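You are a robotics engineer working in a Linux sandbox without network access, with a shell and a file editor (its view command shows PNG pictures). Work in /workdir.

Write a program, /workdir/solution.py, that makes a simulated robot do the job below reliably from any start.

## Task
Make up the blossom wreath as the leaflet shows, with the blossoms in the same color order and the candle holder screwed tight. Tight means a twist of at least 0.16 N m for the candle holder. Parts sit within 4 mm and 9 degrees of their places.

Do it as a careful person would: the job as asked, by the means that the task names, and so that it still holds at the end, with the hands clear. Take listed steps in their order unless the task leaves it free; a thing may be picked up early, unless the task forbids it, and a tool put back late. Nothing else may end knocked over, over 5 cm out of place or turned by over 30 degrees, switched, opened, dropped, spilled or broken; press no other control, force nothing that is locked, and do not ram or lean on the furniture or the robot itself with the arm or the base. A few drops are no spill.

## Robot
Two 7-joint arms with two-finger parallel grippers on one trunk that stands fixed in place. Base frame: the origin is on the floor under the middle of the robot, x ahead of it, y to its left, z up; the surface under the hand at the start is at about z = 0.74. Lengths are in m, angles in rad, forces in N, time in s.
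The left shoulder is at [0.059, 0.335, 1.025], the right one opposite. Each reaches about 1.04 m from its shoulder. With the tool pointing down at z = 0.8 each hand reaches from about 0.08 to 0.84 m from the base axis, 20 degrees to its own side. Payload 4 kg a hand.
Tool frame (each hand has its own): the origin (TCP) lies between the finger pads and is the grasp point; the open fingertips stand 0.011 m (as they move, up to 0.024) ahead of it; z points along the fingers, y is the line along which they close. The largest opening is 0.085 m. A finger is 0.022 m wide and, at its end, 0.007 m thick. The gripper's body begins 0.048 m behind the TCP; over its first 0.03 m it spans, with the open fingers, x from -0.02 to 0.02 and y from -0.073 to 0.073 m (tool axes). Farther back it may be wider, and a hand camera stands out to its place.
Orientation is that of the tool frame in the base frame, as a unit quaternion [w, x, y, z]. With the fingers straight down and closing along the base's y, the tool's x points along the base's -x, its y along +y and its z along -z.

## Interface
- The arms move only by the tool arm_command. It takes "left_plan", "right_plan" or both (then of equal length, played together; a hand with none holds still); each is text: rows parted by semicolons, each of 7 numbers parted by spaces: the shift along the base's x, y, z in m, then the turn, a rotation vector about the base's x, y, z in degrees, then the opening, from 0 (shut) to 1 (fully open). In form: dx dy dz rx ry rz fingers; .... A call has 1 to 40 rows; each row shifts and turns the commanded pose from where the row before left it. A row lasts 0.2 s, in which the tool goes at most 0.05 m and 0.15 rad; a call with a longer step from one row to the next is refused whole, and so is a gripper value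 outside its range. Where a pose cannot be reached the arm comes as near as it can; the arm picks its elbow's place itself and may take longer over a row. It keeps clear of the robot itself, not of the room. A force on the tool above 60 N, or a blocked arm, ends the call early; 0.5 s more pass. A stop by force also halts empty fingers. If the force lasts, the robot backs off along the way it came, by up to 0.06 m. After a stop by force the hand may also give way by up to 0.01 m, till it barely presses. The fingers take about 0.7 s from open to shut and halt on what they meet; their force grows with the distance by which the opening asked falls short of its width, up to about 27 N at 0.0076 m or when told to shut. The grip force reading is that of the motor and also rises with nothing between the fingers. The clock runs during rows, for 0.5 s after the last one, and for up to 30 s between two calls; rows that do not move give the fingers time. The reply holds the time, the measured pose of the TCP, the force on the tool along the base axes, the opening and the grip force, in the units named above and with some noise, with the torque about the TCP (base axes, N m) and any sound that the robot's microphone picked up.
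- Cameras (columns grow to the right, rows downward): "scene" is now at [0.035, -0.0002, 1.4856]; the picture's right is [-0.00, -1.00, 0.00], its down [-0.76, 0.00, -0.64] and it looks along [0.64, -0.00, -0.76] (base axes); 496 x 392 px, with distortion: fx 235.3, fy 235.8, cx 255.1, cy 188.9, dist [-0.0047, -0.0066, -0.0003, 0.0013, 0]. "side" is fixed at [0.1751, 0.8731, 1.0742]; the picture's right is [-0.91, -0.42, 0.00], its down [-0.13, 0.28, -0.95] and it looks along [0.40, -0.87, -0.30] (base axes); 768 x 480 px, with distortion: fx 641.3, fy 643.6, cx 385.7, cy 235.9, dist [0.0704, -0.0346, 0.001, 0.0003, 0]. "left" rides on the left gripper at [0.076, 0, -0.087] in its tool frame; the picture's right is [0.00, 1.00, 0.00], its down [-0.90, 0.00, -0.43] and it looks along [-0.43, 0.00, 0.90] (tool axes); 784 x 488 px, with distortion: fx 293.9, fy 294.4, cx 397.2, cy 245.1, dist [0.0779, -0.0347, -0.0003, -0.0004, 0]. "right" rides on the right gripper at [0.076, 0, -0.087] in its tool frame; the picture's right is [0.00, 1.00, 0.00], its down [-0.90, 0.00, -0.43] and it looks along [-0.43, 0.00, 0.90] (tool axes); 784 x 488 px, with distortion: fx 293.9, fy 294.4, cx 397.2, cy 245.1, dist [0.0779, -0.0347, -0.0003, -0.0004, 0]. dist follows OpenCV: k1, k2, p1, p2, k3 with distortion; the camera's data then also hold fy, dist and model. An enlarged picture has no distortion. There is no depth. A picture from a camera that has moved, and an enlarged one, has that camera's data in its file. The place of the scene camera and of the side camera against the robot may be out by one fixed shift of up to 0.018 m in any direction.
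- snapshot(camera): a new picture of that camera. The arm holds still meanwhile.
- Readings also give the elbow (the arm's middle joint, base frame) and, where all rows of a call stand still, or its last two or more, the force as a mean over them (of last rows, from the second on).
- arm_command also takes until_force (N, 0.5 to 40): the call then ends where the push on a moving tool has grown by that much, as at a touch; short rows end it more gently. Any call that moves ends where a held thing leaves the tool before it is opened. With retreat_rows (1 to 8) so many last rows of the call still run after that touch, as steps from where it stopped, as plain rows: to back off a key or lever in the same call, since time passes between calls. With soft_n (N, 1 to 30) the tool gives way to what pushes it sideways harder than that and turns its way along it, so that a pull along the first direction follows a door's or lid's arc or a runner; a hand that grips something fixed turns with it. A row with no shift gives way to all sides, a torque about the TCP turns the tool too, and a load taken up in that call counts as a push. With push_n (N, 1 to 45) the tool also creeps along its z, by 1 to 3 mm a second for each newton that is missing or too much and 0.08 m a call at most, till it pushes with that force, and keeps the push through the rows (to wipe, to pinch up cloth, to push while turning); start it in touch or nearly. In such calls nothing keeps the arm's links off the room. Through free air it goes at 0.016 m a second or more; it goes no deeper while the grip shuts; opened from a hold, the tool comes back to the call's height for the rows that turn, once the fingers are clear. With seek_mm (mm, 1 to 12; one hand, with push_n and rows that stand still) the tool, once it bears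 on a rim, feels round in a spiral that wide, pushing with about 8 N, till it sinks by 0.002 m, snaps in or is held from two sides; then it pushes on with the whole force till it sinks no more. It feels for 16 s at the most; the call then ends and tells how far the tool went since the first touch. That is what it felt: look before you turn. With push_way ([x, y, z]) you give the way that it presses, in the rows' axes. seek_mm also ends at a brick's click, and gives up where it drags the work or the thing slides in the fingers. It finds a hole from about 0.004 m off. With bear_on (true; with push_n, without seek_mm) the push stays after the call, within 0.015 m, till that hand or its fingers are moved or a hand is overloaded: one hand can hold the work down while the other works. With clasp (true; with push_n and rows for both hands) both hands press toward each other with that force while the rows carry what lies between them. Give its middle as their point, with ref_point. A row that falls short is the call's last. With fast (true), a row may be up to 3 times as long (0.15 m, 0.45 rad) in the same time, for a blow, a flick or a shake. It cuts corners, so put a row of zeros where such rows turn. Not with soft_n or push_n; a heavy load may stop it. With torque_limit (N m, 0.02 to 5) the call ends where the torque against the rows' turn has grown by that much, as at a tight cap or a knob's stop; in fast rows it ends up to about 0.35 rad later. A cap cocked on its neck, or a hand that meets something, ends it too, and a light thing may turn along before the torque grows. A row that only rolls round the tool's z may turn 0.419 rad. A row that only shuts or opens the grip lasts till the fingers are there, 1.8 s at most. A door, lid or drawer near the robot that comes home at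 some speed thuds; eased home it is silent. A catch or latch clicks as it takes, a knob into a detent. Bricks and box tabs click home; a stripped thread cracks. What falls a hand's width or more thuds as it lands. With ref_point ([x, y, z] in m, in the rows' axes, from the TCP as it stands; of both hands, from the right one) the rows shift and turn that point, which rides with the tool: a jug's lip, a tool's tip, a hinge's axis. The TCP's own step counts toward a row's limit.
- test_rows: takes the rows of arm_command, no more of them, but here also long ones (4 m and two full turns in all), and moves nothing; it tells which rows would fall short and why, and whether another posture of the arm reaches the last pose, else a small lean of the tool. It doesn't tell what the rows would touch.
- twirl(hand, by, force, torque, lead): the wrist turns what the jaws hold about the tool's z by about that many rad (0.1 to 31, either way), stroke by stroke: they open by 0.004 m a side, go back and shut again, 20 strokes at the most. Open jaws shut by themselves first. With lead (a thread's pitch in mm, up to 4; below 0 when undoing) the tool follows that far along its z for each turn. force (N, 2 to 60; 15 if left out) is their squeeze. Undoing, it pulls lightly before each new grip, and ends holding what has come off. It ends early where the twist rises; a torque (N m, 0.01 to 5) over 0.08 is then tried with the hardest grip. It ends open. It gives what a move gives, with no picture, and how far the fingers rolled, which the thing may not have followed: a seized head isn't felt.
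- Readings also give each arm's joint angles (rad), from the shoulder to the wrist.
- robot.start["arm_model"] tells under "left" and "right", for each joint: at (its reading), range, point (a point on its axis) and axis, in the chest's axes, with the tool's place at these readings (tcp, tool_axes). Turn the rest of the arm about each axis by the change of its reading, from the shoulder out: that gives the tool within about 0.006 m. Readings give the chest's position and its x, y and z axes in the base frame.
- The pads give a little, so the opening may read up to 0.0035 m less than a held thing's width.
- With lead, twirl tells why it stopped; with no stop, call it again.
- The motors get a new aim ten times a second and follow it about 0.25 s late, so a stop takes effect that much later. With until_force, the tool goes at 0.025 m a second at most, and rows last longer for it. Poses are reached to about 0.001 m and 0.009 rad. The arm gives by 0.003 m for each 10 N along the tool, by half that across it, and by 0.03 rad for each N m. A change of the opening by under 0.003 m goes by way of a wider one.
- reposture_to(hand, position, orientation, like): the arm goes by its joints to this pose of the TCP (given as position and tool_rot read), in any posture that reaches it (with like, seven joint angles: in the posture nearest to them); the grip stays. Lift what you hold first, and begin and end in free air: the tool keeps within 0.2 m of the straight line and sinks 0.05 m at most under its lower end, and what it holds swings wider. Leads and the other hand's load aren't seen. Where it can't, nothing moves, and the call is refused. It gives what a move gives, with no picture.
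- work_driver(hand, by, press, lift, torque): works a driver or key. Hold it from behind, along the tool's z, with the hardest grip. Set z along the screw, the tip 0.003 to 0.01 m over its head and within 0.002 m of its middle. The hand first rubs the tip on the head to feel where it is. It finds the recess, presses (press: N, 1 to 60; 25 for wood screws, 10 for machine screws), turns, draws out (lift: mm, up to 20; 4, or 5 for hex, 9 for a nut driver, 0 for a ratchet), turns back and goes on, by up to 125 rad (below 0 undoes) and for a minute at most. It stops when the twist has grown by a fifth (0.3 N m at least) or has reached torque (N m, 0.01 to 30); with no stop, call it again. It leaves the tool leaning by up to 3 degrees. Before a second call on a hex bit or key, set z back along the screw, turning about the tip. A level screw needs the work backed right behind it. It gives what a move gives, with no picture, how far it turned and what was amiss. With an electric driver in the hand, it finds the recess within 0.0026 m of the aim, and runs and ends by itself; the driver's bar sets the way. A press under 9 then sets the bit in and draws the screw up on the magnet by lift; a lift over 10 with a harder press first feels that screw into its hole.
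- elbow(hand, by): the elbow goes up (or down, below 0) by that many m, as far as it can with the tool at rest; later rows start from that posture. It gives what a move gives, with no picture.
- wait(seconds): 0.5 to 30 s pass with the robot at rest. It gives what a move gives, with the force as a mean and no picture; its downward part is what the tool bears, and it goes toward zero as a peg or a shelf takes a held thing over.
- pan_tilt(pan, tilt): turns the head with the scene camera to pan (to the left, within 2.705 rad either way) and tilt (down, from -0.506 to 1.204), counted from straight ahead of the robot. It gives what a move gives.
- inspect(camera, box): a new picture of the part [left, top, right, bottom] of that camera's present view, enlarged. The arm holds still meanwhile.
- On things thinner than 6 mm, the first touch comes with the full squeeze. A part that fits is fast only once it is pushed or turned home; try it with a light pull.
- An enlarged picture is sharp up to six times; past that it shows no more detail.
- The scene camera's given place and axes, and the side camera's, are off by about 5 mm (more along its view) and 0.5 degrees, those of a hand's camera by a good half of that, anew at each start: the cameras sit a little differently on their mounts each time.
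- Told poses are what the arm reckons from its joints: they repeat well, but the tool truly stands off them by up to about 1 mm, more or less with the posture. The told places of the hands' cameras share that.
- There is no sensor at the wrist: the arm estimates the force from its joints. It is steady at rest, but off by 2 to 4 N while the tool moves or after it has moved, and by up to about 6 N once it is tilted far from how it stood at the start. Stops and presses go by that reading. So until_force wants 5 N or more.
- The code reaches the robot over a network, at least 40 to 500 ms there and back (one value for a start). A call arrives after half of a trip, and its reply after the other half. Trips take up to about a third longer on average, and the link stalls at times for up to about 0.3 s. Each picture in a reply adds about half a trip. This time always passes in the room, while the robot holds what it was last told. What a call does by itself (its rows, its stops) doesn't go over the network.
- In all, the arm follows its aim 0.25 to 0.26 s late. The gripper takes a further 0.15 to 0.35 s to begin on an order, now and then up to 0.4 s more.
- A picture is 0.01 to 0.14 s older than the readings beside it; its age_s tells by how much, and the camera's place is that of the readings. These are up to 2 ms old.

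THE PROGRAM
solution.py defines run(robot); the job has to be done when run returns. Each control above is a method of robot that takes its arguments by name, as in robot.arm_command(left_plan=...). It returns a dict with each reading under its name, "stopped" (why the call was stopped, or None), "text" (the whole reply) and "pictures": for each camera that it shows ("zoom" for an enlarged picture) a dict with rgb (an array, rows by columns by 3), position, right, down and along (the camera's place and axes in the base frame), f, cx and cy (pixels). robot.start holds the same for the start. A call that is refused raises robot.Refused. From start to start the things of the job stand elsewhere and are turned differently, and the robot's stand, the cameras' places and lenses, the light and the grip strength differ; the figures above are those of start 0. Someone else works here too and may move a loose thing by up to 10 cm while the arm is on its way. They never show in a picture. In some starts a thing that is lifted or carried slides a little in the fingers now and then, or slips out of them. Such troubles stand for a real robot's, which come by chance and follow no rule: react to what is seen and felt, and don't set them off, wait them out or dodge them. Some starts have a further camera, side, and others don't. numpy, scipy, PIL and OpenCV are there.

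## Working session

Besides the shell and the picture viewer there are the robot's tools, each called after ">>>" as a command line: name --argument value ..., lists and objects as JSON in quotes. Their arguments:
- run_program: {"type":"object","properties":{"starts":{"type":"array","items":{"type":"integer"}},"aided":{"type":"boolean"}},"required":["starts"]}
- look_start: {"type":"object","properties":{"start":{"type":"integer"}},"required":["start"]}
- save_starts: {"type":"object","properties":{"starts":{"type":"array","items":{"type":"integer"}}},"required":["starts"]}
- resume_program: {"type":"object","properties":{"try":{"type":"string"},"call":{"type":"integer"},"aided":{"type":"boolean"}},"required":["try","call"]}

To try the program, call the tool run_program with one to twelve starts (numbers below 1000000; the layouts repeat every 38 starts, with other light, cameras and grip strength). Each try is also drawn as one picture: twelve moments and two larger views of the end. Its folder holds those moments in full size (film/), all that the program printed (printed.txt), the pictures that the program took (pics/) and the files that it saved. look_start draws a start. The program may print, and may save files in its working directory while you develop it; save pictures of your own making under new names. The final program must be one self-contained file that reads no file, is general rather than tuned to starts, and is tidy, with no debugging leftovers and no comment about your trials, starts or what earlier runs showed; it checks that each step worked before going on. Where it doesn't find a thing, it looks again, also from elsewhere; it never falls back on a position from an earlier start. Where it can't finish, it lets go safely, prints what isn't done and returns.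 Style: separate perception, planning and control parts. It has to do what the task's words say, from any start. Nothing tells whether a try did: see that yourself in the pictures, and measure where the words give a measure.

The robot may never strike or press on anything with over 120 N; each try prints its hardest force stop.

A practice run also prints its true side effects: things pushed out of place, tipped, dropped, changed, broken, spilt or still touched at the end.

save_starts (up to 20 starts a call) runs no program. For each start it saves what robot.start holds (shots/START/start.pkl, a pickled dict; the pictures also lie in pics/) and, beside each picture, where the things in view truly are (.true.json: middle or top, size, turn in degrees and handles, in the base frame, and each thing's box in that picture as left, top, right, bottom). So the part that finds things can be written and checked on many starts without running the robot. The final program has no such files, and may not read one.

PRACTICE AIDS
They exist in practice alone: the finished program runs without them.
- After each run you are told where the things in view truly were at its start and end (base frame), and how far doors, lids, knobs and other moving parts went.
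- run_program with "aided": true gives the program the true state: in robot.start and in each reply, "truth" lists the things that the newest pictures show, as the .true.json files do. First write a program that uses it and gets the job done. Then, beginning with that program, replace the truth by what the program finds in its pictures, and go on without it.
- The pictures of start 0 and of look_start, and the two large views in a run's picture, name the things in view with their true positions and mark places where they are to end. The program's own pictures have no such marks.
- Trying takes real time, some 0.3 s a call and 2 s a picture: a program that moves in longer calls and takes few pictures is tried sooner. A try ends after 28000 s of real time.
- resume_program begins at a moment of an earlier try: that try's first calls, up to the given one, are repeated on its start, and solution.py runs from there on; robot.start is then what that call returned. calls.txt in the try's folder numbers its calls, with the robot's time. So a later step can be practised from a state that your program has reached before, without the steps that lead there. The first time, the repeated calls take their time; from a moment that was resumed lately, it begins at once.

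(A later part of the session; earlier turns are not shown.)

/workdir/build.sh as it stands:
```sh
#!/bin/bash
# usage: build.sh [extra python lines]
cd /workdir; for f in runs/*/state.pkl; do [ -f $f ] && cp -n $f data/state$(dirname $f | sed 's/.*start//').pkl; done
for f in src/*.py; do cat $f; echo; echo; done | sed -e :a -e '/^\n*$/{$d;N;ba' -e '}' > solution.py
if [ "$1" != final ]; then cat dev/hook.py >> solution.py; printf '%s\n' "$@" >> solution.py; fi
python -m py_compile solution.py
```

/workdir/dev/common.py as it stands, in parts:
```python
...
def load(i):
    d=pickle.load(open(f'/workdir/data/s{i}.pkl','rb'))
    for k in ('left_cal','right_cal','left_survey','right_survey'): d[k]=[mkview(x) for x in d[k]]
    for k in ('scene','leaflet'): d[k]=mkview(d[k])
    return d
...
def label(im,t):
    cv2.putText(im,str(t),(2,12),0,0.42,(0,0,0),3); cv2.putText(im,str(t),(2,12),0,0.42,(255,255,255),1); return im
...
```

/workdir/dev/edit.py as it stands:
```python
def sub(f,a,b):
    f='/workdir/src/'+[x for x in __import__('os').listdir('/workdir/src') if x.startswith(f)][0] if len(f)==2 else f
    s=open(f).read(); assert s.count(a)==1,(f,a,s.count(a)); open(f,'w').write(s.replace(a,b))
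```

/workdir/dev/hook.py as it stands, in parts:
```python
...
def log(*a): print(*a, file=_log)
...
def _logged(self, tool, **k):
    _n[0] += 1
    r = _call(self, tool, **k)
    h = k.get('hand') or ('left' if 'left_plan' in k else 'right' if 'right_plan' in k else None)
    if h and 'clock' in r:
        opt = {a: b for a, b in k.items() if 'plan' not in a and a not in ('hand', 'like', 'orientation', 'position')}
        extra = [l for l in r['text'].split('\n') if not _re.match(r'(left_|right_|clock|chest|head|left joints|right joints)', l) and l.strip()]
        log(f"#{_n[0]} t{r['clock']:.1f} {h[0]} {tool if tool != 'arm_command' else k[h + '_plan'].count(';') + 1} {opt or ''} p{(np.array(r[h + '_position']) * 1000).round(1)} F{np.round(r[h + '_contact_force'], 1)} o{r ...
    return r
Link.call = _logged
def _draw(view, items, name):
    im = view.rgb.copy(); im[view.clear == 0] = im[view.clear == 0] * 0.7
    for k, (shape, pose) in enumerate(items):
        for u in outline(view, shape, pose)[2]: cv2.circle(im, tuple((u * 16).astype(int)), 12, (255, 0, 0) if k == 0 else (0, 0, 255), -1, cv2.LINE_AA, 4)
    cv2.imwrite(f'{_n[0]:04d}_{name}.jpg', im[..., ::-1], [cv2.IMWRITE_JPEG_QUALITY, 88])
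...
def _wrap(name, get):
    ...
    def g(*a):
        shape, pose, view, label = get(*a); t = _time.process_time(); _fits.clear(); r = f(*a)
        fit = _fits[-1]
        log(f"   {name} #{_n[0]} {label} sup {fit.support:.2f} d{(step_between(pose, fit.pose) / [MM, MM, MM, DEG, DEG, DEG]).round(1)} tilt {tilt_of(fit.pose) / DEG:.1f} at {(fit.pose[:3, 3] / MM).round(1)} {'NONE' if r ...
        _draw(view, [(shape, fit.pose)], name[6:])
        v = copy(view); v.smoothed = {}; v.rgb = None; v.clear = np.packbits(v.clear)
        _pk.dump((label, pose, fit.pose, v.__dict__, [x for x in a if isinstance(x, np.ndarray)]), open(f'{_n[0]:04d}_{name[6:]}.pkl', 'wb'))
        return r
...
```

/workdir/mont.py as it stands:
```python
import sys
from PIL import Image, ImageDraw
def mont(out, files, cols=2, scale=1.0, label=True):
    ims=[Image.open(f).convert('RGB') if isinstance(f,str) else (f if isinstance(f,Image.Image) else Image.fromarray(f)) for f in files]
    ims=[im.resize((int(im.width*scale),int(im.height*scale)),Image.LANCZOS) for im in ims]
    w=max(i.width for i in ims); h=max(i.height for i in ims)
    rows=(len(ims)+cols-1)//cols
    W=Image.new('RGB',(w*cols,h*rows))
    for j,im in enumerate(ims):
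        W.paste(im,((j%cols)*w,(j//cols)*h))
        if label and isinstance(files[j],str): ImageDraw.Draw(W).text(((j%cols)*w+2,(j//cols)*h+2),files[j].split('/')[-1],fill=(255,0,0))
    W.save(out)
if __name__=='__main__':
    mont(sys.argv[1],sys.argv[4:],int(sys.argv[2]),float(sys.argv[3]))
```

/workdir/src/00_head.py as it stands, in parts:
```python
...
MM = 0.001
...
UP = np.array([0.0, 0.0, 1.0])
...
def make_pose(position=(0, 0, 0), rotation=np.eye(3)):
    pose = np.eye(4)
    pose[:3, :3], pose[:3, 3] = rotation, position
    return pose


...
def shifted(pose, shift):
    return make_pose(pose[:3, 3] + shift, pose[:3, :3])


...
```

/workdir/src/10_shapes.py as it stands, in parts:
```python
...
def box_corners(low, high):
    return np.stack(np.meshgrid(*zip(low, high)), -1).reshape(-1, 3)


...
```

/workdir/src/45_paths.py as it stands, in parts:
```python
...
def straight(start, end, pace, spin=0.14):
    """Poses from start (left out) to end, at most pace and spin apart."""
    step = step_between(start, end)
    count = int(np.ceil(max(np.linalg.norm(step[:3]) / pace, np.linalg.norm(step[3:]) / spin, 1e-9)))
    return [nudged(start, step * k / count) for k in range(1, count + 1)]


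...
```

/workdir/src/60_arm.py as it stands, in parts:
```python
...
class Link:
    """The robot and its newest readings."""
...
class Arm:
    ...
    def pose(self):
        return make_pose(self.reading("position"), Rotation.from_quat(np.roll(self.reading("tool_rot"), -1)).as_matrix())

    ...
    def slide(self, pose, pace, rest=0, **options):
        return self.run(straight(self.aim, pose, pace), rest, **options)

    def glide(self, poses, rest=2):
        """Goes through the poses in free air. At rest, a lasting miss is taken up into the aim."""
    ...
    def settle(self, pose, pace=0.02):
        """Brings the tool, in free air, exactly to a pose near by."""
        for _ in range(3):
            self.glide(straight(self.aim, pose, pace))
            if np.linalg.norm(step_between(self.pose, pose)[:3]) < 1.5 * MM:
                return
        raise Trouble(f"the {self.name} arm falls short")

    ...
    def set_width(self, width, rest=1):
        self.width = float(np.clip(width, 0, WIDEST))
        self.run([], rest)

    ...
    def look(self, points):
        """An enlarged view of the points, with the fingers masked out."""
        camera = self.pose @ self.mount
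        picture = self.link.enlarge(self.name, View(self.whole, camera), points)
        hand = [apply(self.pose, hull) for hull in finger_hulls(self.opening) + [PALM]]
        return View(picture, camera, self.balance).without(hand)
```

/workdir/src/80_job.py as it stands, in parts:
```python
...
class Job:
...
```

>>> run_program --starts '[0,1,2,3,4,5]' --aided true

```text
start 0: the program ran to its end; ended at 525 s after 245 calls; force stops 0; side effects: wreath leaf is still touched; picture: runs/021_start0/film.png
truly, at the start (base frame, m): wreath base middle [0.554, 0.056, 0.764], turned -90.0 degrees; ring quarter middle [0.43, 0.382, 0.757], turned 0.0 degrees; ring quarter middle [0.506, 0.381, 0.757], turned 0.0 degrees; ring quarter middle [0.582, 0.381, 0.757], turned 0.0 degrees; ring quarter middle [0.658, 0.38, 0.757], turned 0.0 degrees; blossom pick middle [0.364, -0.041, 0.762], turned -101.0 degrees; leaf pick middle [0.419, -0.236, 0.769], turned -61.0 degrees; blossom pick middle [0.497, -0.319, 0.772], turned -32.0 degrees; blossom pick middle [0.618, -0.398, 0.762], turned 37.0 degrees; leaf pick middle [0.501, -0.147, 0.769], turned 26.0 degrees; blossom pick middle [0.578, -0.149, 0.772], turned 55.0 degrees; blossom pick middle [0.577, -0.234, 0.772], turned 84.0 degrees; leaf pick middle [0.657, -0.146, 0.769], turned 113.0 degrees; blossom pick middle [0.375, -0.328, 0.759], turned -123.0 degrees; blossom pick middle [0.489, -0.403, 0.762], turned 34.0 degrees; leaf pick middle [0.697, -0.302, 0.762], turned -82.0 degrees
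truly, at the end (base frame, m): wreath base middle [0.555, 0.057, 0.764], turned -90.0 degrees; ring quarter middle [0.626, 0.127, 0.771], turned 45.0 degrees; ring quarter middle [0.625, -0.015, 0.771], turned -45.0 degrees; ring quarter middle [0.483, -0.013, 0.771], turned -135.0 degrees; ring quarter middle [0.484, 0.128, 0.771], turned 135.0 degrees; blossom pick middle [0.364, -0.041, 0.762], turned -101.0 degrees; leaf pick middle [0.475, -0.024, 0.783], turned -42.0 degrees; blossom pick middle [0.497, -0.319, 0.772], turned -32.0 degrees; blossom pick middle [0.618, -0.398, 0.762], turned 37.0 degrees; leaf pick middle [0.478, 0.141, 0.783], turned 45.0 degrees; blossom pick middle [0.578, -0.149, 0.772], turned 55.0 degrees; blossom pick middle [0.577, -0.234, 0.772], turned 84.0 degrees; leaf pick middle [0.639, 0.14, 0.783], turned 57.0 degrees; blossom pick middle [0.375, -0.328, 0.759], turned -123.0 degrees; blossom pick middle [0.489, -0.403, 0.762], turned 34.0 degrees; leaf pick middle [0.697, -0.303, 0.93], turned -89.0 degrees
green leaf: the right arm was stopped: stopped in row 4 (right hand): the held thing left the tool; the commanded pose is now the measured one
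green leaf: the fingers did not get round the green leaf
green leaf: reposture_to was refused: it found no way there; nothing moved
green leaf: reposture_to was refused: it found no way there; nothing moved
green leaf: reposture_to was refused: it found no way there; nothing moved
green leaf: reposture_to was refused: it found no way there; nothing moved
green leaf: reposture_to was refused: it found no way there; nothing moved
green leaf: reposture_to was refused: it found no way there; nothing moved
green leaf: reposture_to was refused: it found no way there; nothing moved
Stopped: the green leaf could not be put in its place
The right hand is not clear: the right hand can't get there
Not done: green leaf, white blossom, white blossom, pink blossom, pink blossom, yellow blossom, yellow blossom, purple blossom, purple blossom, white candle, clear glass

start 1: the program ran to its end; ended at 835 s after 410 calls; force stops 0; side effects: none; picture: runs/021_start1/film.png
truly, at the start (base frame, m): wreath base middle [0.565, -0.05, 0.764], turned -90.0 degrees; ring quarter middle [0.39, 0.301, 0.757], turned -178.0 degrees; ring quarter middle [0.514, 0.275, 0.757], turned 0.0 degrees; ring quarter middle [0.59, 0.275, 0.757], turned 0.0 degrees; ring quarter middle [0.666, 0.275, 0.757], turned 0.0 degrees; blossom pick middle [0.43, -0.255, 0.772], turned -90.0 degrees; leaf pick middle [0.385, -0.447, 0.767], turned -107.0 degrees; blossom pick middle [0.64, -0.521, 0.762], turned 56.0 degrees; blossom pick middle [0.665, -0.456, 0.762], turned -78.0 degrees; leaf pick middle [0.513, -0.254, 0.769], turned 26.0 degrees; blossom pick middle [0.59, -0.255, 0.772], turned 55.0 degrees; blossom pick middle [0.59, -0.34, 0.772], turned 84.0 degrees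; leaf pick middle [0.669, -0.252, 0.769], turned 113.0 degrees; blossom pick middle [0.496, -0.472, 0.77], turned 53.0 degrees; blossom pick middle [0.769, -0.342, 0.762], turned 163.0 degrees; leaf pick middle [0.667, -0.341, 0.769], turned -160.0 degrees
truly, at the end (base frame, m): wreath base middle [0.565, -0.049, 0.764], turned -90.0 degrees; ring quarter middle [0.637, -0.119, 0.771], turned -45.0 degrees; ring quarter middle [0.637, 0.022, 0.771], turned 45.0 degrees; ring quarter middle [0.496, -0.12, 0.771], turned -135.0 degrees; ring quarter middle [0.495, 0.022, 0.771], turned 135.0 degrees; blossom pick middle [0.536, 0.061, 0.786], turned -62.0 degrees; leaf pick middle [0.646, 0.028, 0.783], turned -97.0 degrees; blossom pick middle [0.676, -0.078, 0.786], turned 95.0 degrees; blossom pick middle [0.457, -0.079, 0.786], turned -46.0 degrees; leaf pick middle [0.65, -0.127, 0.783], turned 30.0 degrees; blossom pick middle [0.538, -0.159, 0.786], turned 75.0 degrees; blossom pick middle [0.595, -0.158, 0.786], turned 106.0 degrees; leaf pick middle [0.487, -0.127, 0.783], turned 88.0 degrees; blossom pick middle [0.456, -0.019, 0.786], turned 105.0 degrees; blossom pick middle [0.675, -0.02, 0.786], turned 169.0 degrees; leaf pick middle [0.482, 0.031, 0.783], turned -141.0 degrees
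white blossom: the white blossom did not go in
purple blossom: the right arm was stopped: stopped in row 8 (right hand): the held thing left the tool; the commanded pose is now the measured one
white candle: the white candle did not go in
white candle: the white candle did not go in
clear glass: the clear glass did not go in
The wreath is made up.

start 2: the program ran to its end; ended at 912 s after 429 calls; force stops 0; side effects: none; picture: runs/021_start2/film.png
truly, at the start (base frame, m): wreath base middle [0.515, -0.05, 0.764], turned -90.0 degrees; ring quarter middle [0.352, 0.319, 0.757], turned -18.0 degrees; ring quarter middle [0.464, 0.275, 0.757], turned 0.0 degrees; ring quarter middle [0.54, 0.275, 0.757], turned 0.0 degrees; ring quarter middle [0.616, 0.275, 0.757], turned 0.0 degrees; blossom pick middle [0.332, -0.188, 0.762], turned -113.0 degrees; leaf pick middle [0.332, -0.319, 0.759], turned 104.0 degrees; blossom pick middle [0.46, -0.425, 0.772], turned -32.0 degrees; blossom pick middle [0.649, -0.356, 0.77], turned 91.0 degrees; leaf pick middle [0.393, -0.514, 0.759], turned -176.0 degrees; blossom pick middle [0.324, -0.087, 0.762], turned 166.0 degrees; blossom pick middle [0.54, -0.34, 0.772], turned 84.0 degrees; leaf pick middle [0.651, -0.44, 0.767], turned -70.0 degrees; blossom pick middle [0.38, -0.425, 0.772], turned 142.0 degrees; blossom pick middle [0.54, -0.425, 0.772], turned 171.0 degrees; leaf pick middle [0.558, -0.516, 0.759], turned -94.0 degrees
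truly, at the end (base frame, m): wreath base middle [0.515, -0.05, 0.764], turned -90.0 degrees; ring quarter middle [0.445, 0.021, 0.771], turned 135.0 degrees; ring quarter middle [0.586, 0.021, 0.771], turned 45.0 degrees; ring quarter middle [0.587, -0.12, 0.771], turned -44.0 degrees; ring quarter middle [0.446, -0.121, 0.771], turned -135.0 degrees; blossom pick middle [0.547, -0.16, 0.786], turned -106.0 degrees; leaf pick middle [0.594, -0.128, 0.783], turned 162.0 degrees; blossom pick middle [0.406, -0.02, 0.786], turned 15.0 degrees; blossom pick middle [0.625, -0.021, 0.786], turned 136.0 degrees; leaf pick middle [0.593, 0.028, 0.783], turned -156.0 degrees; blossom pick middle [0.545, 0.059, 0.786], turned 152.0 degrees; blossom pick middle [0.486, 0.06, 0.786], turned 138.0 degrees; leaf pick middle [0.439, -0.132, 0.783], turned -41.0 degrees; blossom pick middle [0.626, -0.078, 0.786], turned 179.0 degrees; blossom pick middle [0.406, -0.081, 0.786], turned -119.0 degrees; leaf pick middle [0.438, 0.028, 0.783], turned -54.0 degrees
brass holder: the brass holder did not go in
pink blossom: the pink blossom did not go in
white candle: the white candle did not go in
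white candle: the white candle did not go in
white candle: the white candle did not go in
white candle: the white candle did not go in
white candle: the white candle did not go in
white candle: the white candle did not go in
white candle: the white candle did not go in
white candle: the white candle did not go in
white candle: the white candle did not go in
Stopped: the white candle could not be put in its place
Not done: white candle, clear glass

start 3: the program ran to its end; ended at 271 s after 155 calls; force stops 0; side effects: none; picture: runs/021_start3/film.png
truly, at the start (base frame, m): wreath base middle [0.415, 0.0, 0.764], turned -90.0 degrees; ring quarter middle [0.244, 0.39, 0.757], turned -167.0 degrees; ring quarter middle [0.364, 0.325, 0.757], turned 0.0 degrees; ring quarter middle [0.44, 0.325, 0.757], turned 0.0 degrees; ring quarter middle [0.516, 0.325, 0.757], turned 0.0 degrees; blossom pick middle [0.255, -0.203, 0.772], turned 2.0 degrees; leaf pick middle [0.281, -0.293, 0.769], turned -61.0 degrees; blossom pick middle [0.426, -0.4, 0.77], turned 35.0 degrees; blossom pick middle [0.554, -0.451, 0.762], turned 153.0 degrees; leaf pick middle [0.363, -0.204, 0.769], turned 26.0 degrees; blossom pick middle [0.44, -0.205, 0.772], turned 55.0 degrees; blossom pick middle [0.44, -0.29, 0.772], turned 84.0 degrees; leaf pick middle [0.519, -0.202, 0.769], turned 113.0 degrees; blossom pick middle [0.25, -0.416, 0.77], turned 4.0 degrees; blossom pick middle [0.331, -0.466, 0.762], turned -168.0 degrees; leaf pick middle [0.517, -0.291, 0.769], turned -160.0 degrees
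truly, at the end (base frame, m): wreath base middle [0.415, 0.0, 0.764], turned -90.0 degrees; ring quarter middle [0.245, 0.389, 0.757], turned -167.0 degrees; ring quarter middle [0.486, 0.07, 0.771], turned 45.0 degrees; ring quarter middle [0.486, -0.071, 0.771], turned -45.0 degrees; ring quarter middle [0.344, -0.071, 0.771], turned -135.0 degrees; blossom pick middle [0.255, -0.203, 0.772], turned 2.0 degrees; leaf pick middle [0.281, -0.293, 0.769], turned -61.0 degrees; blossom pick middle [0.426, -0.4, 0.77], turned 35.0 degrees; blossom pick middle [0.554, -0.451, 0.762], turned 153.0 degrees; leaf pick middle [0.363, -0.204, 0.769], turned 26.0 degrees; blossom pick middle [0.44, -0.205, 0.772], turned 55.0 degrees; blossom pick middle [0.44, -0.29, 0.772], turned 84.0 degrees; leaf pick middle [0.519, -0.202, 0.769], turned 113.0 degrees; blossom pick middle [0.25, -0.416, 0.77], turned 4.0 degrees; blossom pick middle [0.331, -0.466, 0.762], turned -168.0 degrees; leaf pick middle [0.517, -0.291, 0.769], turned -160.0 degrees
green quarter: the seat of the green quarter was not where it should be
green quarter: the seat of the green quarter was not where it should be
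green quarter: the seat of the green quarter was not where it should be
green quarter: the seat of the green quarter was not where it should be
green quarter: the seat of the green quarter was not where it should be
green quarter: the seat of the green quarter was not where it should be
green quarter: the seat of the green quarter was not where it should be
green quarter: the seat of the green quarter was not where it should be
green quarter: the seat of the green quarter was not where it should be
Stopped: the green quarter could not be put in its place
Not done: green quarter, brass dish, brass holder, green leaf, green leaf, green leaf, green leaf, white blossom, white blossom, pink blossom, pink blossom, yellow blossom, yellow blossom, purple blossom, purple blossom, white candle, clear glass

start 4: the program ran to its end; ended at 853 s after 416 calls; force stops 0; side effects: none; picture: runs/021_start4/film.png
truly, at the start (base frame, m): wreath base middle [0.465, -0.05, 0.764], turned -90.0 degrees; ring quarter middle [0.338, 0.275, 0.757], turned 0.0 degrees; ring quarter middle [0.414, 0.275, 0.757], turned 0.0 degrees; ring quarter middle [0.49, 0.275, 0.757], turned 0.0 degrees; ring quarter middle [0.566, 0.275, 0.757], turned 0.0 degrees; blossom pick middle [0.286, -0.123, 0.77], turned -174.0 degrees; leaf pick middle [0.31, -0.358, 0.767], turned 34.0 degrees; blossom pick middle [0.43, -0.504, 0.762], turned -104.0 degrees; blossom pick middle [0.527, -0.521, 0.762], turned -34.0 degrees; leaf pick middle [0.413, -0.254, 0.769], turned 26.0 degrees; blossom pick middle [0.49, -0.255, 0.772], turned 55.0 degrees; blossom pick middle [0.49, -0.34, 0.772], turned 84.0 degrees; leaf pick middle [0.569, -0.252, 0.769], turned 113.0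 degrees; blossom pick middle [0.305, -0.508, 0.762], turned -115.0 degrees; blossom pick middle [0.49, -0.425, 0.772], turned 171.0 degrees; leaf pick middle [0.567, -0.341, 0.769], turned -160.0 degrees
truly, at the end (base frame, m): wreath base middle [0.466, -0.05, 0.764], turned -90.0 degrees; ring quarter middle [0.395, 0.021, 0.771], turned 135.0 degrees; ring quarter middle [0.537, 0.021, 0.771], turned 45.0 degrees; ring quarter middle [0.537, -0.12, 0.771], turned -44.0 degrees; ring quarter middle [0.396, -0.121, 0.771], turned -135.0 degrees; blossom pick middle [0.496, -0.159, 0.786], turned 168.0 degrees; leaf pick middle [0.548, -0.126, 0.783], turned 76.0 degrees; blossom pick middle [0.357, -0.019, 0.786], turned -14.0 degrees; blossom pick middle [0.357, -0.079, 0.786], turned 48.0 degrees; leaf pick middle [0.388, -0.128, 0.783], turned 46.0 degrees; blossom pick middle [0.437, -0.159, 0.786], turned 74.0 degrees; blossom pick middle [0.436, 0.061, 0.786], turned 136.0 degrees; leaf pick middle [0.544, 0.033, 0.783], turned 148.0 degrees; blossom pick middle [0.575, -0.079, 0.786], turned -33.0 degrees; blossom pick middle [0.576, -0.021, 0.786], turned -138.0 degrees; leaf pick middle [0.386, 0.028, 0.783], turned -95.0 degrees
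white blossom: the fingers did not get round the white blossom
white blossom: the white blossom did not go in
white candle: the white candle did not go in
white candle: the white candle did not go in
white candle: the white candle did not go in
white candle: the white candle did not go in
white candle: the white candle did not go in
The wreath is made up.

start 5: the program ran to its end; ended at 802 s after 404 calls; force stops 0; side effects: none; picture: runs/021_start5/film.png
truly, at the start (base frame, m): wreath base middle [0.465, -0.05, 0.764], turned -90.0 degrees; ring quarter middle [0.338, 0.275, 0.757], turned 0.0 degrees; ring quarter middle [0.414, 0.275, 0.757], turned 0.0 degrees; ring quarter middle [0.49, 0.275, 0.757], turned 0.0 degrees; ring quarter middle [0.577, 0.308, 0.757], turned 2.0 degrees; blossom pick middle [0.278, -0.228, 0.762], turned -114.0 degrees; leaf pick middle [0.458, -0.524, 0.759], turned -70.0 degrees; blossom pick middle [0.311, -0.379, 0.77], turned 128.0 degrees; blossom pick middle [0.57, -0.425, 0.772], turned -3.0 degrees; leaf pick middle [0.413, -0.254, 0.769], turned 26.0 degrees; blossom pick middle [0.49, -0.255, 0.772], turned 55.0 degrees; blossom pick middle [0.66, -0.308, 0.762], turned -115.0 degrees; leaf pick middle [0.569, -0.252, 0.769], turned 113.0 degrees; blossom pick middle [0.319, -0.469, 0.77], turned 59.0 degrees; blossom pick middle [0.609, -0.501, 0.762], turned -69.0 degrees; leaf pick middle [0.567, -0.341, 0.769], turned -160.0 degrees
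truly, at the end (base frame, m): wreath base middle [0.466, -0.049, 0.764], turned -90.0 degrees; ring quarter middle [0.395, -0.12, 0.771], turned -135.0 degrees; ring quarter middle [0.536, -0.12, 0.771], turned -45.0 degrees; ring quarter middle [0.536, 0.022, 0.771], turned 45.0 degrees; ring quarter middle [0.396, 0.021, 0.771], turned 135.0 degrees; blossom pick middle [0.495, -0.159, 0.786], turned -72.0 degrees; leaf pick middle [0.55, 0.032, 0.783], turned 18.0 degrees; blossom pick middle [0.576, -0.078, 0.786], turned -165.0 degrees; blossom pick middle [0.575, -0.019, 0.786], turned 45.0 degrees; leaf pick middle [0.549, -0.128, 0.783], turned 30.0 degrees; blossom pick middle [0.437, -0.158, 0.786], turned 75.0 degrees; blossom pick middle [0.437, 0.061, 0.786], turned -59.0 degrees; leaf pick middle [0.384, -0.127, 0.783], turned 133.0 degrees; blossom pick middle [0.357, -0.02, 0.786], turned 136.0 degrees; blossom pick middle [0.357, -0.078, 0.786], turned 0.0 degrees; leaf pick middle [0.385, 0.027, 0.783], turned -112.0 degrees
pink blossom: the pink blossom did not go in
pink blossom: the pink blossom did not go in
pink blossom: the pink blossom did not go in
pink blossom: the pink blossom did not go in
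pink blossom: the pink blossom did not go in
The wreath is made up.
```

```bash
cd /workdir; cut -c1-250 runs/021_start0/log.txt | tail -32 | head -24; echo; cut -c1-200 runs/021_start2/log.txt | grep -A22 -m1 "sight_lying.*candle"; echo;  cut -c1-200 runs/021_start3/log.txt | grep fixed | head -6
```

```text
#204 t469.6 r 13  p[ 688.3 -309.1  965.1] F[-1.   0.5  1. ] o26.3 g0 
#206 t471.6 r 6  p[ 589.9 -306.9  976.3] F[-2.3  0.5  0.2] o26.3 g0 
#208 t473.1 r 2  p[ 589.9 -306.9 1048.5] F[-2.1 -0.1  1.6] o26.3 g0 
#209 t476.0 r reposture_to  p[ 644.4 -377.2 1047.3] F[-2.7 -0.6  0.9] o26.3 g0 
#210 t477.6 r 5  p[ 643.9 -376.4  950.6] F[-1.1 -0.1  0.4] o26.3 g0 
#212 t486.2 r 15  p[ 716.6 -277.4  866.9] F[-1.3  0.5 -0.6] o26.3 g0 
   sight_lying #213 green leaf sup 0.48 d[ 0.9 -0.2  2.1 -2.   2.   0.4] tilt 52.4 at [ 684.3 -302.9  752.3]  0.5s
#214 t488.4 r 5  p[ 717.7 -285.   821.9] F[-1.7 -0.6  0.4] o26.3 g0 
#215 t490.6 r 8 {'until_force': 9} p[ 714.4 -291.8  793.3] F[-0.4  0.2 -1.4] o26.3 g0 
#216 t492.0 r 2  p[ 715.9 -290.   798.4] F[-1.1  1.3  5.4] o0.0 g4 
#217 t493.8 r 2  p[ 715.9 -290.   798.6] F[-1.1  0.2 -1.3] o26.6 g0 
#218 t495.8 r 7  p[ 721.4 -274.4  866.2] F[-0.8 -0.1  0.7] o26.6 g0 
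#219 t497.9 r 3  p[ 721.2 -275.3  866. ] F[ 0.  -0.5 -0.8] o26.6 g0 
   sight_lying #220 green leaf sup 0.48 d[-0.6  0.2  0.3 -0.2  0.9 -1. ] tilt 53.4 at [ 683.7 -302.7  752.7]  0.5s
#221 t500.1 r 5  p[ 718.2 -286.   822.1] F[1. 0. 1.] o26.6 g0 
#222 t502.3 r 8 {'until_force': 9} p[ 714.7 -291.8  792.1] F[0.3 1.  0. ] o26.6 g0 
#223 t503.7 r 2  p[ 714.9 -291.9  792.3] F[0.3 1.3 0. ] o13.7 g26 
#224 t505.1 r 4  p[ 715.  -292.   814.7] F[ 0.4 -0.8 -0.9] o13.7 g27 
#225 t507.7 r 8  p[ 714.6 -292.5  959.6] F[-2.2 -1.3  1. ] o13.7 g27 right hand out of reach, approached as far as the arm can: row 6 (row 6: joint 4, 6 at its end (1 is at the shoulder); short by 0.029 m and 0.0 rad)
#227 t509.1 r 4  p[ 714.7 -292.3  959.6] F[-2.3 -0.8  1.1] o13.7 g27 
#228 t510.3 r 1  p[ 714.7 -292.3  959.6] F[-2.1 -0.9  1.3] o13.7 g26 
#230 t511.7 r 4  p[ 714.7 -292.3  959.6] F[-2.1 -0.8  1.2] o13.7 g26 
#231 t512.8 r 1  p[ 714.7 -292.3  959.6] F[-1.7 -1.4  0.9] o13.7 g27 
#233 t514.3 r 4  p[ 714.7 -292.3  959.6] F[-1.9 -0.8  0.8] o13.7 g26 

   sight_lying #348 white candle sup 0.70 d[-0.3 -0.7  0.  -0.3 -0.1  0. ] tilt 0.2 at [511.7 132.8 748.2]  0.2s
#349 t781.2 l 4  p[511.8 132.6 855.4] F[ 1.3  0.3 -0.2] o46.7 g0 
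#350 t784.6 l 13 {'until_force': 9} p[511.7 132.4 804.4] F[0.3 0.3 0.3] o46.7 g0 
#351 t786.4 l 2  p[511.3 132.4 805.1] F[-0.1  0.3  1.3] o33.6 g39 
#352 t787.9 l 4  p[511.4 132.6 826.2] F[0.1 0.7 0.1] o33.6 g39 
#353 t790.5 l 8  p[515.8  -4.5 886.8] F[-0.5  0.4  0.5] o33.6 g39 
   sight_held #354 white candle sup 0.58 d[-0.   0.6  0.8  1.4  0.1  0.2] tilt 1.3 at [515.8  -4.1 830.6]  0.2s
   sight_fixed #355  sup 0.53 d[-1.2 -0.9 -0.   0.  -0.  -0. ] tilt 0.0 at [515.5 -50.1 762.1]  0.2s
#356 t793.4 l 5  p[515.7 -49.2 878.7] F[0.2 1.3 0.2] o33.6 g38 
#357 t794.9 l 4  p[515.4 -49.1 857.2] F[ 0.5 -0.7 -0.2] o33.6 g39 
#358 t797.8 l 11 {'until_force': 9} p[515.5 -48.9 840.7] F[0.3 0.1 0.8] o33.6 g38 stopped in row 11 (left hand)
#359 t799.2 l 3  p[515.5 -48.6 864. ] F[-0.5 -0.1 -0.1] o33.6 g39 
#360 t800.7 l 4  p[515.5 -48.5 863.6] F[-0.5 -0.2  0.1] o33.6 g39 
#361 t802.6 l 5  p[503.1  -6.6 885.5] F[ 0.4  0.4 -0.4] o33.6 g38 
   sight_held #362 white candle sup 0.69 d[ 0.  -0.  -0.  -0.1 -0.  -0. ] tilt 0.0 at [503.4  -7.4 829.3]  0.1s
   sight_fixed #363  sup 0.54 d[-0.1  0.2 -0.   0.  -0.   0. ] tilt 0.0 at [515.4 -49.9 762.1]  0.2s
#364 t805.4 l 5  p[515.2 -49.1 878.9] F[-0.3  0.2  0.1] o33.6 g39 
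#365 t807.0 l 4  p[514.9 -48.8 857.5] F[-0.9  0.2 -0.7] o33.6 g38 
#366 t809.9 l 11 {'until_force': 9} p[515.4 -49.5 840.4] F[0.4 0.7 0.3] o33.6 g39 stopped in row 11 (left hand)
#367 t811.5 l 4  p[515.3 -48.8 864.4] F[-0.5  0.4  0.6] o33.6 g38 
#368 t813.0 l 4  p[515.3 -48.8 864.1] F[-0.7  0.3  0.5] o33.6 g39 
#369 t815.1 l 5  p[491.9 -10.  886.1] F[-0.6 -0.1 -0.3] o33.6 g39 
   sight_held #370 white candle sup 0.66 d[ 0.1 -0.1  0.4  0.3  0.2  0.1] tilt 0.3 at [492.6 -10.8 830.3]  0.1s

   sight_fixed #54  sup 0.76 d[ 0.6 -0.4  0.   0.   0.   0.2] tilt 0.0 at [415.3  -0.1 761.6]  0.1s
   sight_fixed #69  sup 0.70 d[-0.1  0.3 -0.  -0.  -0.   0. ] tilt 0.0 at [415.2   0.2 761.6]  0.1s
   sight_fixed #84  sup 0.60 d[-0.3  0.3 -0.  -0.  -0.  -0. ] tilt 0.0 at [414.9   0.4 761.6]  0.1s
   sight_fixed #99  sup 0.30 d[ 0.8 -0.4 -0.   0.  -0.   0. ] tilt 0.0 at [415.7   0.1 761.6] NONE 0.3s
   sight_fixed #105  sup 0.32 d[-0.2  0.7 -0.   0.  -0.  -0. ] tilt 0.0 at [415.3   0.6 761.6] NONE 0.2s
   sight_fixed #111  sup 0.32 d[-0.1  0.8  0.  -0.  -0.  -0. ] tilt 0.0 at [415.5   0.9 761.6] NONE 0.2s
```

```bash
cd /workdir && ls runs/021_start4/film; for s in 1 4 5; do grep -E "sight_lying.*(candle|holder|glass|dish)|twirl" runs/021_start$s/log.txt | cut -c1-200; done; grep -E "sight_lying.*(candle|holder|glass|dish)|twirl" runs/021_start2/log.txt | cut -c1-200; python - <<'E'
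import json,glob
for f in glob.glob('/workdir/shots/4/pics/*scene.true.json'):
    j=json.load(open(f)); 
    for x in (j if isinstance(j,list) else j.get('things',j)):
        if 'pick' not in x['name'] and 'quarter' not in x['name']: print(x)
E
```

```text
00_0s.png
01_31s.png
02_57s.png
03_111s.png
04_141s.png
05_185s.png
06_231s.png
07_365s.png
08_456s.png
09_591s.png
10_729s.png
11_853s.png
   sight_lying #107 brass dish sup 0.67 d[-0.  -0.   0.3  0.1 -3.3 -0. ] tilt 12.6 at [376.4 101.  745.6]  0.2s
   sight_lying #120 brass dish sup 0.54 d[-0.4 -0.6  0.2  1.3 -1.2  0. ] tilt 1.8 at [564.9 -49.9 762.4]  0.2s
   sight_lying #122 brass holder sup 0.71 d[-0.6  0.2 -0.6  0.1  0.6  0. ] tilt 0.4 at [507.7 138.1 748.1]  0.2s
   sight_lying #135 brass holder sup 0.57 d[-0.4  2.5  0.3  2.3  0.9  0. ] tilt 2.5 at [564.9 -47.1 765.2]  0.2s
#141 t321.5 l twirl {'by': 31.0, 'torque': 0.26, 'lead': np.float64(1.0)} p[565.9 -49.  801.9] F[1.8 1.1 0. ] o60.8 g0 fingers rolled: 14.661 | strokes: 6
#142 t361.2 l twirl {'by': 31.0, 'torque': 0.26, 'lead': np.float64(1.0)} p[565.5 -48.8 801.9] F[ 2.1  1.4 -1.2] o60.8 g0 fingers rolled: 4.433 | strokes: 4 | stopped: the twist at the wrist rose to t
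#143 t373.5 l twirl {'by': 2.0, 'torque': 0.26, 'lead': np.float64(1.0)} p[565.3 -48.5 802.1] F[ 1.6  1.1 -1. ] o60.8 g0 fingers rolled: 0.0 | strokes: 2 | stopped: the twist at the wrist rose to the 
   sight_lying #148 brass holder sup 0.60 d[ 0.3 -1.6 -0.3 -1.8 -0.4  0. ] tilt 0.7 at [565.2 -48.7 764.9]  0.2s
   sight_lying #355 white candle sup 0.67 d[ 0.3  0.3  1.   0.1 -0.1 -0. ] tilt 0.2 at [ 393.3 -100.7  748.2]  0.1s
   sight_lying #384 white candle sup 0.53 d[ 0.1 -0.2  1.9 -0.2 -0.2  0. ] tilt 0.3 at [564.9 -49.3 782. ]  0.1s
   sight_lying #387 clear glass sup 0.61 d[-0.3  0.2 -0.6 -0.   0.   0. ] tilt 0.1 at [677.7 137.8 748.2]  0.1s
   sight_lying #409 clear glass sup 0.65 d[ 0.6 -0.3  0.1 -0.1 -0.  -0. ] tilt 0.1 at [565.9 -50.  765. ]  0.1s
   sight_lying #107 brass dish sup 0.51 d[ 0.2 -0.5  0.  -4.4 -0.4  0.1] tilt 3.5 at [322.6 137.  747.3]  0.2s
   sight_lying #120 brass dish sup 0.58 d[ 0.7 -0.6 -0.1 -0.8  0.  -0. ] tilt 0.8 at [465.7 -50.8 761.7]  0.2s
   sight_lying #122 brass holder sup 0.71 d[-0.6  0.2 -0.4  0.4  0.7  0. ] tilt 0.5 at [407.4 137.4 747.7]  0.2s
   sight_lying #135 brass holder sup 0.64 d[-0.5  1.   2.5  0.8  0.2 -0. ] tilt 0.8 at [465.2 -49.3 767.1]  0.2s
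#141 t325.6 l twirl {'by': 31.0, 'torque': 0.26, 'lead': np.float64(1.0)} p[465.7 -49.9 802. ] F[0.9 0.2 0.1] o60.8 g0 fingers rolled: 15.184 | strokes: 6
#142 t364.6 l twirl {'by': 31.0, 'torque': 0.26, 'lead': np.float64(1.0)} p[465.6 -49.6 801.8] F[ 0.8  0.1 -0.7] o61.2 g0 fingers rolled: 3.822 | strokes: 4 | stopped: the twist at the wrist rose to t
#143 t377.3 l twirl {'by': 2.0, 'torque': 0.26, 'lead': np.float64(1.0)} p[465.2 -49.3 801.7] F[ 0.9 -0.3 -0.3] o61.2 g0 fingers rolled: 0.0 | strokes: 2 | stopped: the twist at the wrist rose to the 
   sight_lying #148 brass holder sup 0.63 d[ 0.5 -0.1 -2.2 -0.2 -0.1 -0. ] tilt 0.6 at [465.6 -49.4 764.9]  0.2s
   sight_lying #346 white candle sup 0.73 d[ 0.4 -0.5  0.2  0.  -0.4  0. ] tilt 0.4 at [286.1  -5.3 747.6]  0.2s
   sight_lying #399 white candle sup 0.57 d[ 0.6 -0.8  1.9 -0.2 -0.  -0. ] tilt 0.2 at [466.5 -50.2 781.7]  0.1s
   sight_lying #401 clear glass sup 0.59 d[-0.4  0.1 -0.7 -0.   0.1 -0. ] tilt 0.0 at [577.5 137.  747.6]  0.1s
   sight_lying #415 clear glass sup 0.64 d[-0.   0.   0.3  0.  -0.1  0. ] tilt 0.1 at [466.4 -49.9 764.8]  0.1s
   sight_lying #109 brass dish sup 0.61 d[-0.7  0.3  0.4 -0.6 -3.8 -0.2] tilt 13.1 at [279.5  54.  746.9]  0.2s
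   sight_lying #122 brass dish sup 0.58 d[ 1.2 -0.1 -0.4  0.7 -1.3  0. ] tilt 1.4 at [465.3 -49.5 762.1]  0.2s
   sight_lying #124 brass holder sup 0.69 d[-0.8  0.7 -0.3  0.9  1.   0. ] tilt 0.5 at [406.3 137.9 748.8]  0.2s
   sight_lying #137 brass holder sup 0.60 d[-0.2  0.7  2.4  0.5  0.3  0. ] tilt 0.6 at [464.1 -48.8 767.6]  0.2s
#143 t322.0 l twirl {'by': 31.0, 'torque': 0.26, 'lead': np.float64(1.0)} p[464.7 -49.4 804.1] F[-0.8 -0.3  0.1] o61.2 g0 fingers rolled: 15.882 | strokes: 6
#144 t359.1 l twirl {'by': 31.0, 'torque': 0.26, 'lead': np.float64(1.0)} p[465.  -49.3 804.7] F[-0.6  1.6  0.1] o61.2 g0 fingers rolled: 3.142 | strokes: 4 | stopped: the twist at the wrist rose to t
#145 t371.4 l twirl {'by': 2.0, 'torque': 0.26, 'lead': np.float64(1.0)} p[465.  -49.3 805.4] F[-0.4  1.4 -0.9] o61.2 g0 fingers rolled: 0.0 | strokes: 2 | stopped: the twist at the wrist rose to the 
   sight_lying #150 brass holder sup 0.70 d[ 0.6  0.5 -2.1  0.2 -0.1 -0. ] tilt 0.7 at [464.8 -48.3 765.5]  0.2s
   sight_lying #374 white candle sup 0.62 d[ 2.9  2.5 -0.5  1.8 -0.7  0.1] tilt 1.2 at [690.1 221.  740.2]  0.1s
   sight_lying #387 white candle sup 0.61 d[ 0.  -0.4  1.7 -0.   0.3 -0. ] tilt 0.3 at [465.2 -49.3 782.1]  0.1s
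   sight_lying #389 clear glass sup 0.58 d[ 0.2  0.4 -0.1  0.1 -0.   0. ] tilt 0.1 at [497.4 137.7 748.3]  0.1s
   sight_lying #403 clear glass sup 0.57 d[-0.7 -0.4  0.2  0.   0.2 -0. ] tilt 0.2 at [465.  -49.9 765.5]  0.1s
   sight_lying #107 brass dish sup 0.59 d[ 0.5 -0.1 -0.7 -1.  -3.7 -0.1] tilt 2.3 at [341.5 141.3 747.1]  0.2s
   sight_lying #120 brass dish sup 0.48 d[ 0.4 -0.1 -0.8  2.  -1.2  0. ] tilt 2.3 at [515.4 -50.2 761.3]  0.2s
   sight_lying #122 brass holder sup 0.54 d[ 1.1 -0.9 -0.4 -1.2 -1.6 -0. ] tilt 0.7 at [458.1 137.2 748. ]  0.2s
   sight_lying #143 brass holder sup 0.51 d[ 0.6  1.3  1.5  0.6 -0.4 -0. ] tilt 0.7 at [515.9 -49.  766.3]  0.1s
#149 t351.4 l twirl {'by': 31.0, 'torque': 0.26, 'lead': np.float64(1.0)} p[515.2 -50.  802.6] F[-0.6  0.8  1. ] o62.1 g0 fingers rolled: 14.486 | strokes: 6
#150 t392.3 l twirl {'by': 31.0, 'torque': 0.26, 'lead': np.float64(1.0)} p[515.3 -49.3 801.3] F[1.  0.6 0.4] o62.1 g0 fingers rolled: 4.817 | strokes: 4 | stopped: the twist at the wrist rose to the 
#151 t405.3 l twirl {'by': 2.0, 'torque': 0.26, 'lead': np.float64(1.0)} p[515.2 -49.  800.8] F[-1.2  1.1  0.5] o62.1 g0 fingers rolled: 0.0 | strokes: 2 | stopped: the twist at the wrist rose to the 
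   sight_lying #156 brass holder sup 0.62 d[-0.3 -0.5 -1.1  0.2  0.1 -0. ] tilt 0.8 at [515.6 -49.5 765.2]  0.2s
   sight_lying #348 white candle sup 0.70 d[-0.3 -0.7  0.  -0.3 -0.1  0. ] tilt 0.2 at [511.7 132.8 748.2]  0.2s
{'name': 'wreath base', 'centre': [0.465, -0.05, 0.764], 'size': [0.27, 0.27, 0.032], 'yaw': -90.0, 'tilt': 0, 'foot_top_z': [0.748, 0.779], 'box': [216, 156, 289, 221]}
```

View /workdir/runs/021_start4/film.png

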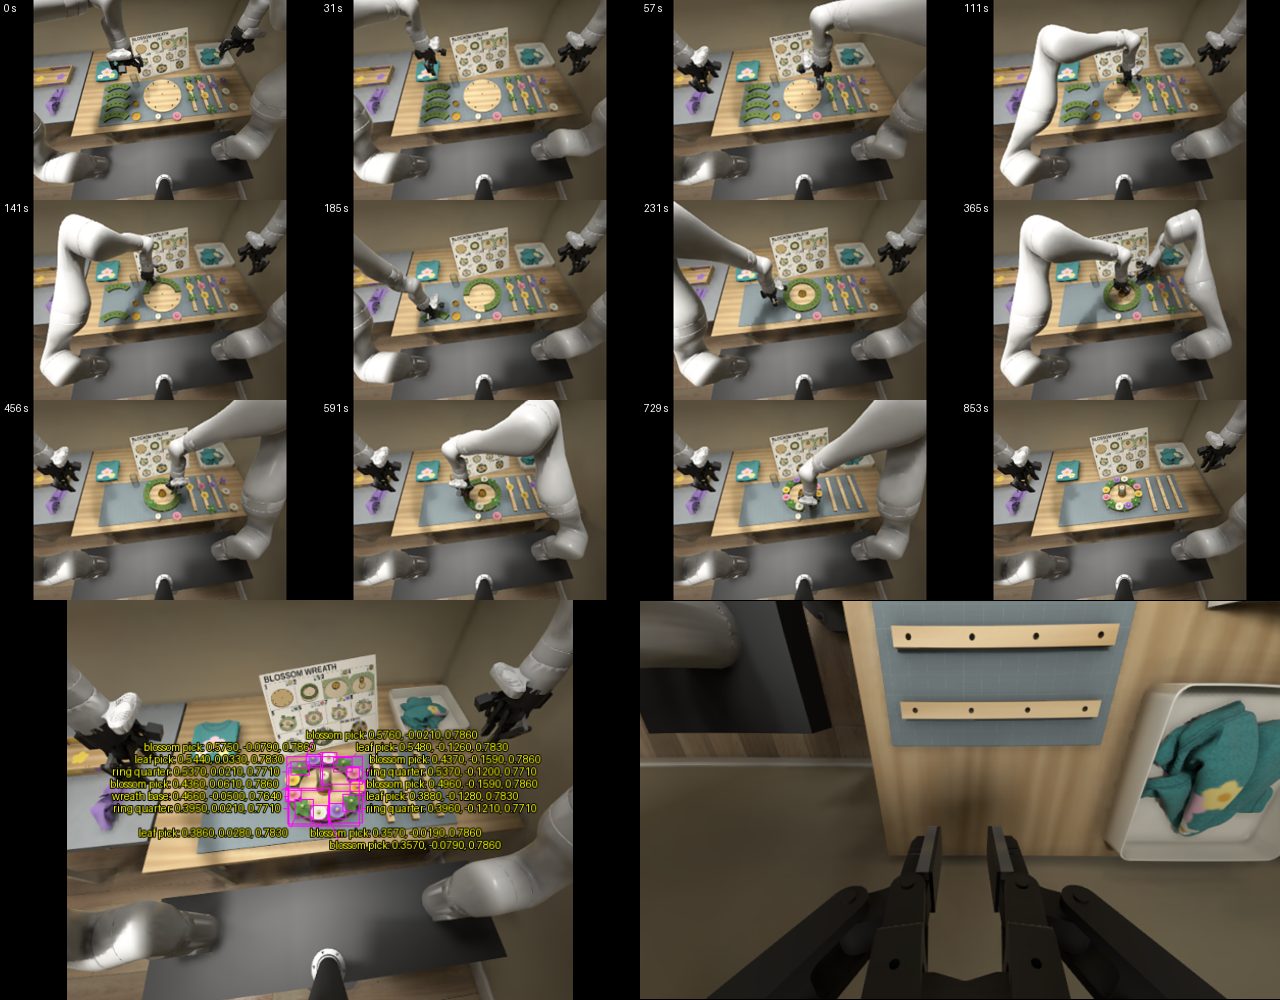

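```bash
cd /workdir && python - <<'E'
exec(open('dev/edit.py').read())
sub('dev/hook.py','''    return r
Link.call = _logged''','''    if tool == 'inspect' and r.get('truth'): _truth[:] = r['truth']
    return r
_truth = []
Link.call = _logged''')
sub('dev/hook.py','''        _draw(view, [(shape, fit.pose)], name[6:])''','''        key = {'dish': 'collar', 'holder': 'socket', 'glass': 'chimney', '': 'base'}.get(label.split(' ')[-1], label.split(' ')[-1])
        T = sorted([x for x in _truth if key in x['name'] or (key == 'chimney' and 'glass' in x['name'])], key=lambda x: np.linalg.norm(np.array(x['centre']) - fit.pose[:3, 3]))
        if T: log(f"      true {(np.array(T[0]['centre'][:2]) / MM).round()} foot {T[0]['foot_top_z'][0] / MM:.0f} tilt {T[0]['tilt']} yaw {T[0]['yaw']}")
        _draw(view, [(shape, fit.pose)], name[6:])''')
E
grep -B3 -A3 "sight_lying #399" runs/021_start4/log.txt | cut -c1-150; tail -22 runs/021_start4/calls.txt | head -8 | cut -c1-100
cat > dev/exp.py <<'E'
def run(robot):
    job=Job(robot); L,R=job.hands; a=L.arm; c=np.array([0.4660,-0.0500,0.80])
    def tr(tag):
        a.look(c+box_corners((-.03,-.03,-.03),(.03,.03,.06))); print(tag,[(x['name'],x['centre'],x['foot_top_z'],x['size']) for x in _truth if 'pick' not in x['name'] and 'quarter' not in x['name']])
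    tr('before'); P=make_pose([c[0],c[1],0.840],a.aim[:3,:3]); a.settle(shifted(P,0.06*UP)); a.slide(P,0.004,until_force=9); a.set_width(0,2)
    for k in range(5):
        a.slide(shifted(a.aim,-0.002*UP),0.001,rest=2); print(a.pose[2,3],a.force,a.link.readings.get('sound'))
    a.set_width(0.05,2); a.glide(straight(a.aim,shifted(P,0.07*UP),0.02)); tr('after')
    a.slide(P,0.004,until_force=9); a.set_width(0,2)
    for k in range(4):
        a.slide(shifted(a.aim,0.002*UP),0.001,rest=2); print(a.pose[2,3],a.force)
E
./build.sh "$(cat dev/exp.py)"; python - <<'E'
exec(open('/workdir/dev/common.py').read())
d=load(3); cv2.imwrite('/workdir/v/b.png',cv2.resize(d['leaflet'].rgb[...,::-1],None,fx=2,fy=2,interpolation=cv2.INTER_CUBIC))
E
```

```text
#396 t814.4 l 11 {'until_force': 9} p[466.7 -49.8 839.9] F[ 0.2 -0.6  0.8] o32.8 g29 stopped in row 11 (left hand)
#397 t815.9 l 2  p[466.7 -49.8 839.9] F[ 0.6 -0.8  0. ] o46.7 g0 
#398 t818.1 l 8  p[465.6 -49.1 914.5] F[ 1.1 -1.8 -0.7] o46.7 g0 
   sight_lying #399 white candle sup 0.57 d[ 0.6 -0.8  1.9 -0.2 -0.  -0. ] tilt 0.2 at [466.5 -50.2 781.7]  0.1s
#400 t820.7 l 7  p[576.8 137.4 931.2] F[ 1.6 -0.7  0.8] o65.6 g0 
   sight_lying #401 clear glass sup 0.59 d[-0.4  0.1 -0.7 -0.   0.1 -0. ] tilt 0.0 at [577.5 137.  747.6]  0.1s
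#402 t822.8 l 5  p[577.1 136.8 885.6] F[-0.1 -0.4 -0.4] o65.6 g0 
395 811.5 s arm_command
396 814.4 s arm_command
397 815.9 s arm_command
398 818.1 s arm_command
399 818.3 s inspect
400 820.7 s arm_command
401 820.9 s inspect
402 822.8 s arm_command
```

>>> resume_program --try "021_start4" --call 398 --aided true

```text
start 4: the program ran to its end; ended at 851 s after 18 calls; force stops 0; side effects: wreath candle is still touched; picture: runs/022_start4/film.png
truly, at the start (base frame, m): wreath base middle [0.465, -0.05, 0.764], turned -90.0 degrees; ring quarter middle [0.338, 0.275, 0.757], turned 0.0 degrees; ring quarter middle [0.414, 0.275, 0.757], turned 0.0 degrees; ring quarter middle [0.49, 0.275, 0.757], turned 0.0 degrees; ring quarter middle [0.566, 0.275, 0.757], turned 0.0 degrees; blossom pick middle [0.286, -0.123, 0.77], turned -174.0 degrees; leaf pick middle [0.31, -0.358, 0.767], turned 34.0 degrees; blossom pick middle [0.43, -0.504, 0.762], turned -104.0 degrees; blossom pick middle [0.527, -0.521, 0.762], turned -34.0 degrees; leaf pick middle [0.413, -0.254, 0.769], turned 26.0 degrees; blossom pick middle [0.49, -0.255, 0.772], turned 55.0 degrees; blossom pick middle [0.49, -0.34, 0.772], turned 84.0 degrees; leaf pick middle [0.569, -0.252, 0.769], turned 113.0 degrees; blossom pick middle [0.305, -0.508, 0.762], turned -115.0 degrees; blossom pick middle [0.49, -0.425, 0.772], turned 171.0 degrees; leaf pick middle [0.567, -0.341, 0.769], turned -160.0 degrees
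truly, at the end (base frame, m): wreath base middle [0.466, -0.05, 0.764], turned -90.0 degrees; ring quarter middle [0.395, 0.021, 0.771], turned 135.0 degrees; ring quarter middle [0.537, 0.021, 0.771], turned 45.0 degrees; ring quarter middle [0.537, -0.12, 0.771], turned -44.0 degrees; ring quarter middle [0.396, -0.121, 0.771], turned -135.0 degrees; blossom pick middle [0.496, -0.159, 0.786], turned 168.0 degrees; leaf pick middle [0.548, -0.126, 0.783], turned 76.0 degrees; blossom pick middle [0.357, -0.02, 0.786], turned -14.0 degrees; blossom pick middle [0.357, -0.079, 0.786], turned 48.0 degrees; leaf pick middle [0.388, -0.128, 0.783], turned 46.0 degrees; blossom pick middle [0.437, -0.159, 0.786], turned 74.0 degrees; blossom pick middle [0.436, 0.061, 0.786], turned 136.0 degrees; leaf pick middle [0.544, 0.033, 0.783], turned 148.0 degrees; blossom pick middle [0.575, -0.079, 0.786], turned -33.0 degrees; blossom pick middle [0.576, -0.021, 0.786], turned -138.0 degrees; leaf pick middle [0.386, 0.028, 0.783], turned -95.0 degrees
before [('wreath base', [0.466, -0.05, 0.764], [0.748, 0.779], [0.27, 0.27, 0.032])]
0.8391 [0.5 0.2 3.9] None
0.8391 [-0.3  1.   7. ] None
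0.839 [-0.8  1.2 10.3] None
0.839 [-1.9  2.4 13.8] None
0.839 [-1.2  3.3 16.8] None
after [('wreath base', [0.466, -0.05, 0.764], [0.748, 0.779], [0.27, 0.27, 0.032])]
0.8405 [ 0.5 -0.8  0. ]
0.8423 [ 0.7 -0.4 -0.3]
0.8448 [ 1.6 -0.9 -0.2]
0.847 [ 1.3 -0.8  0.3]
```

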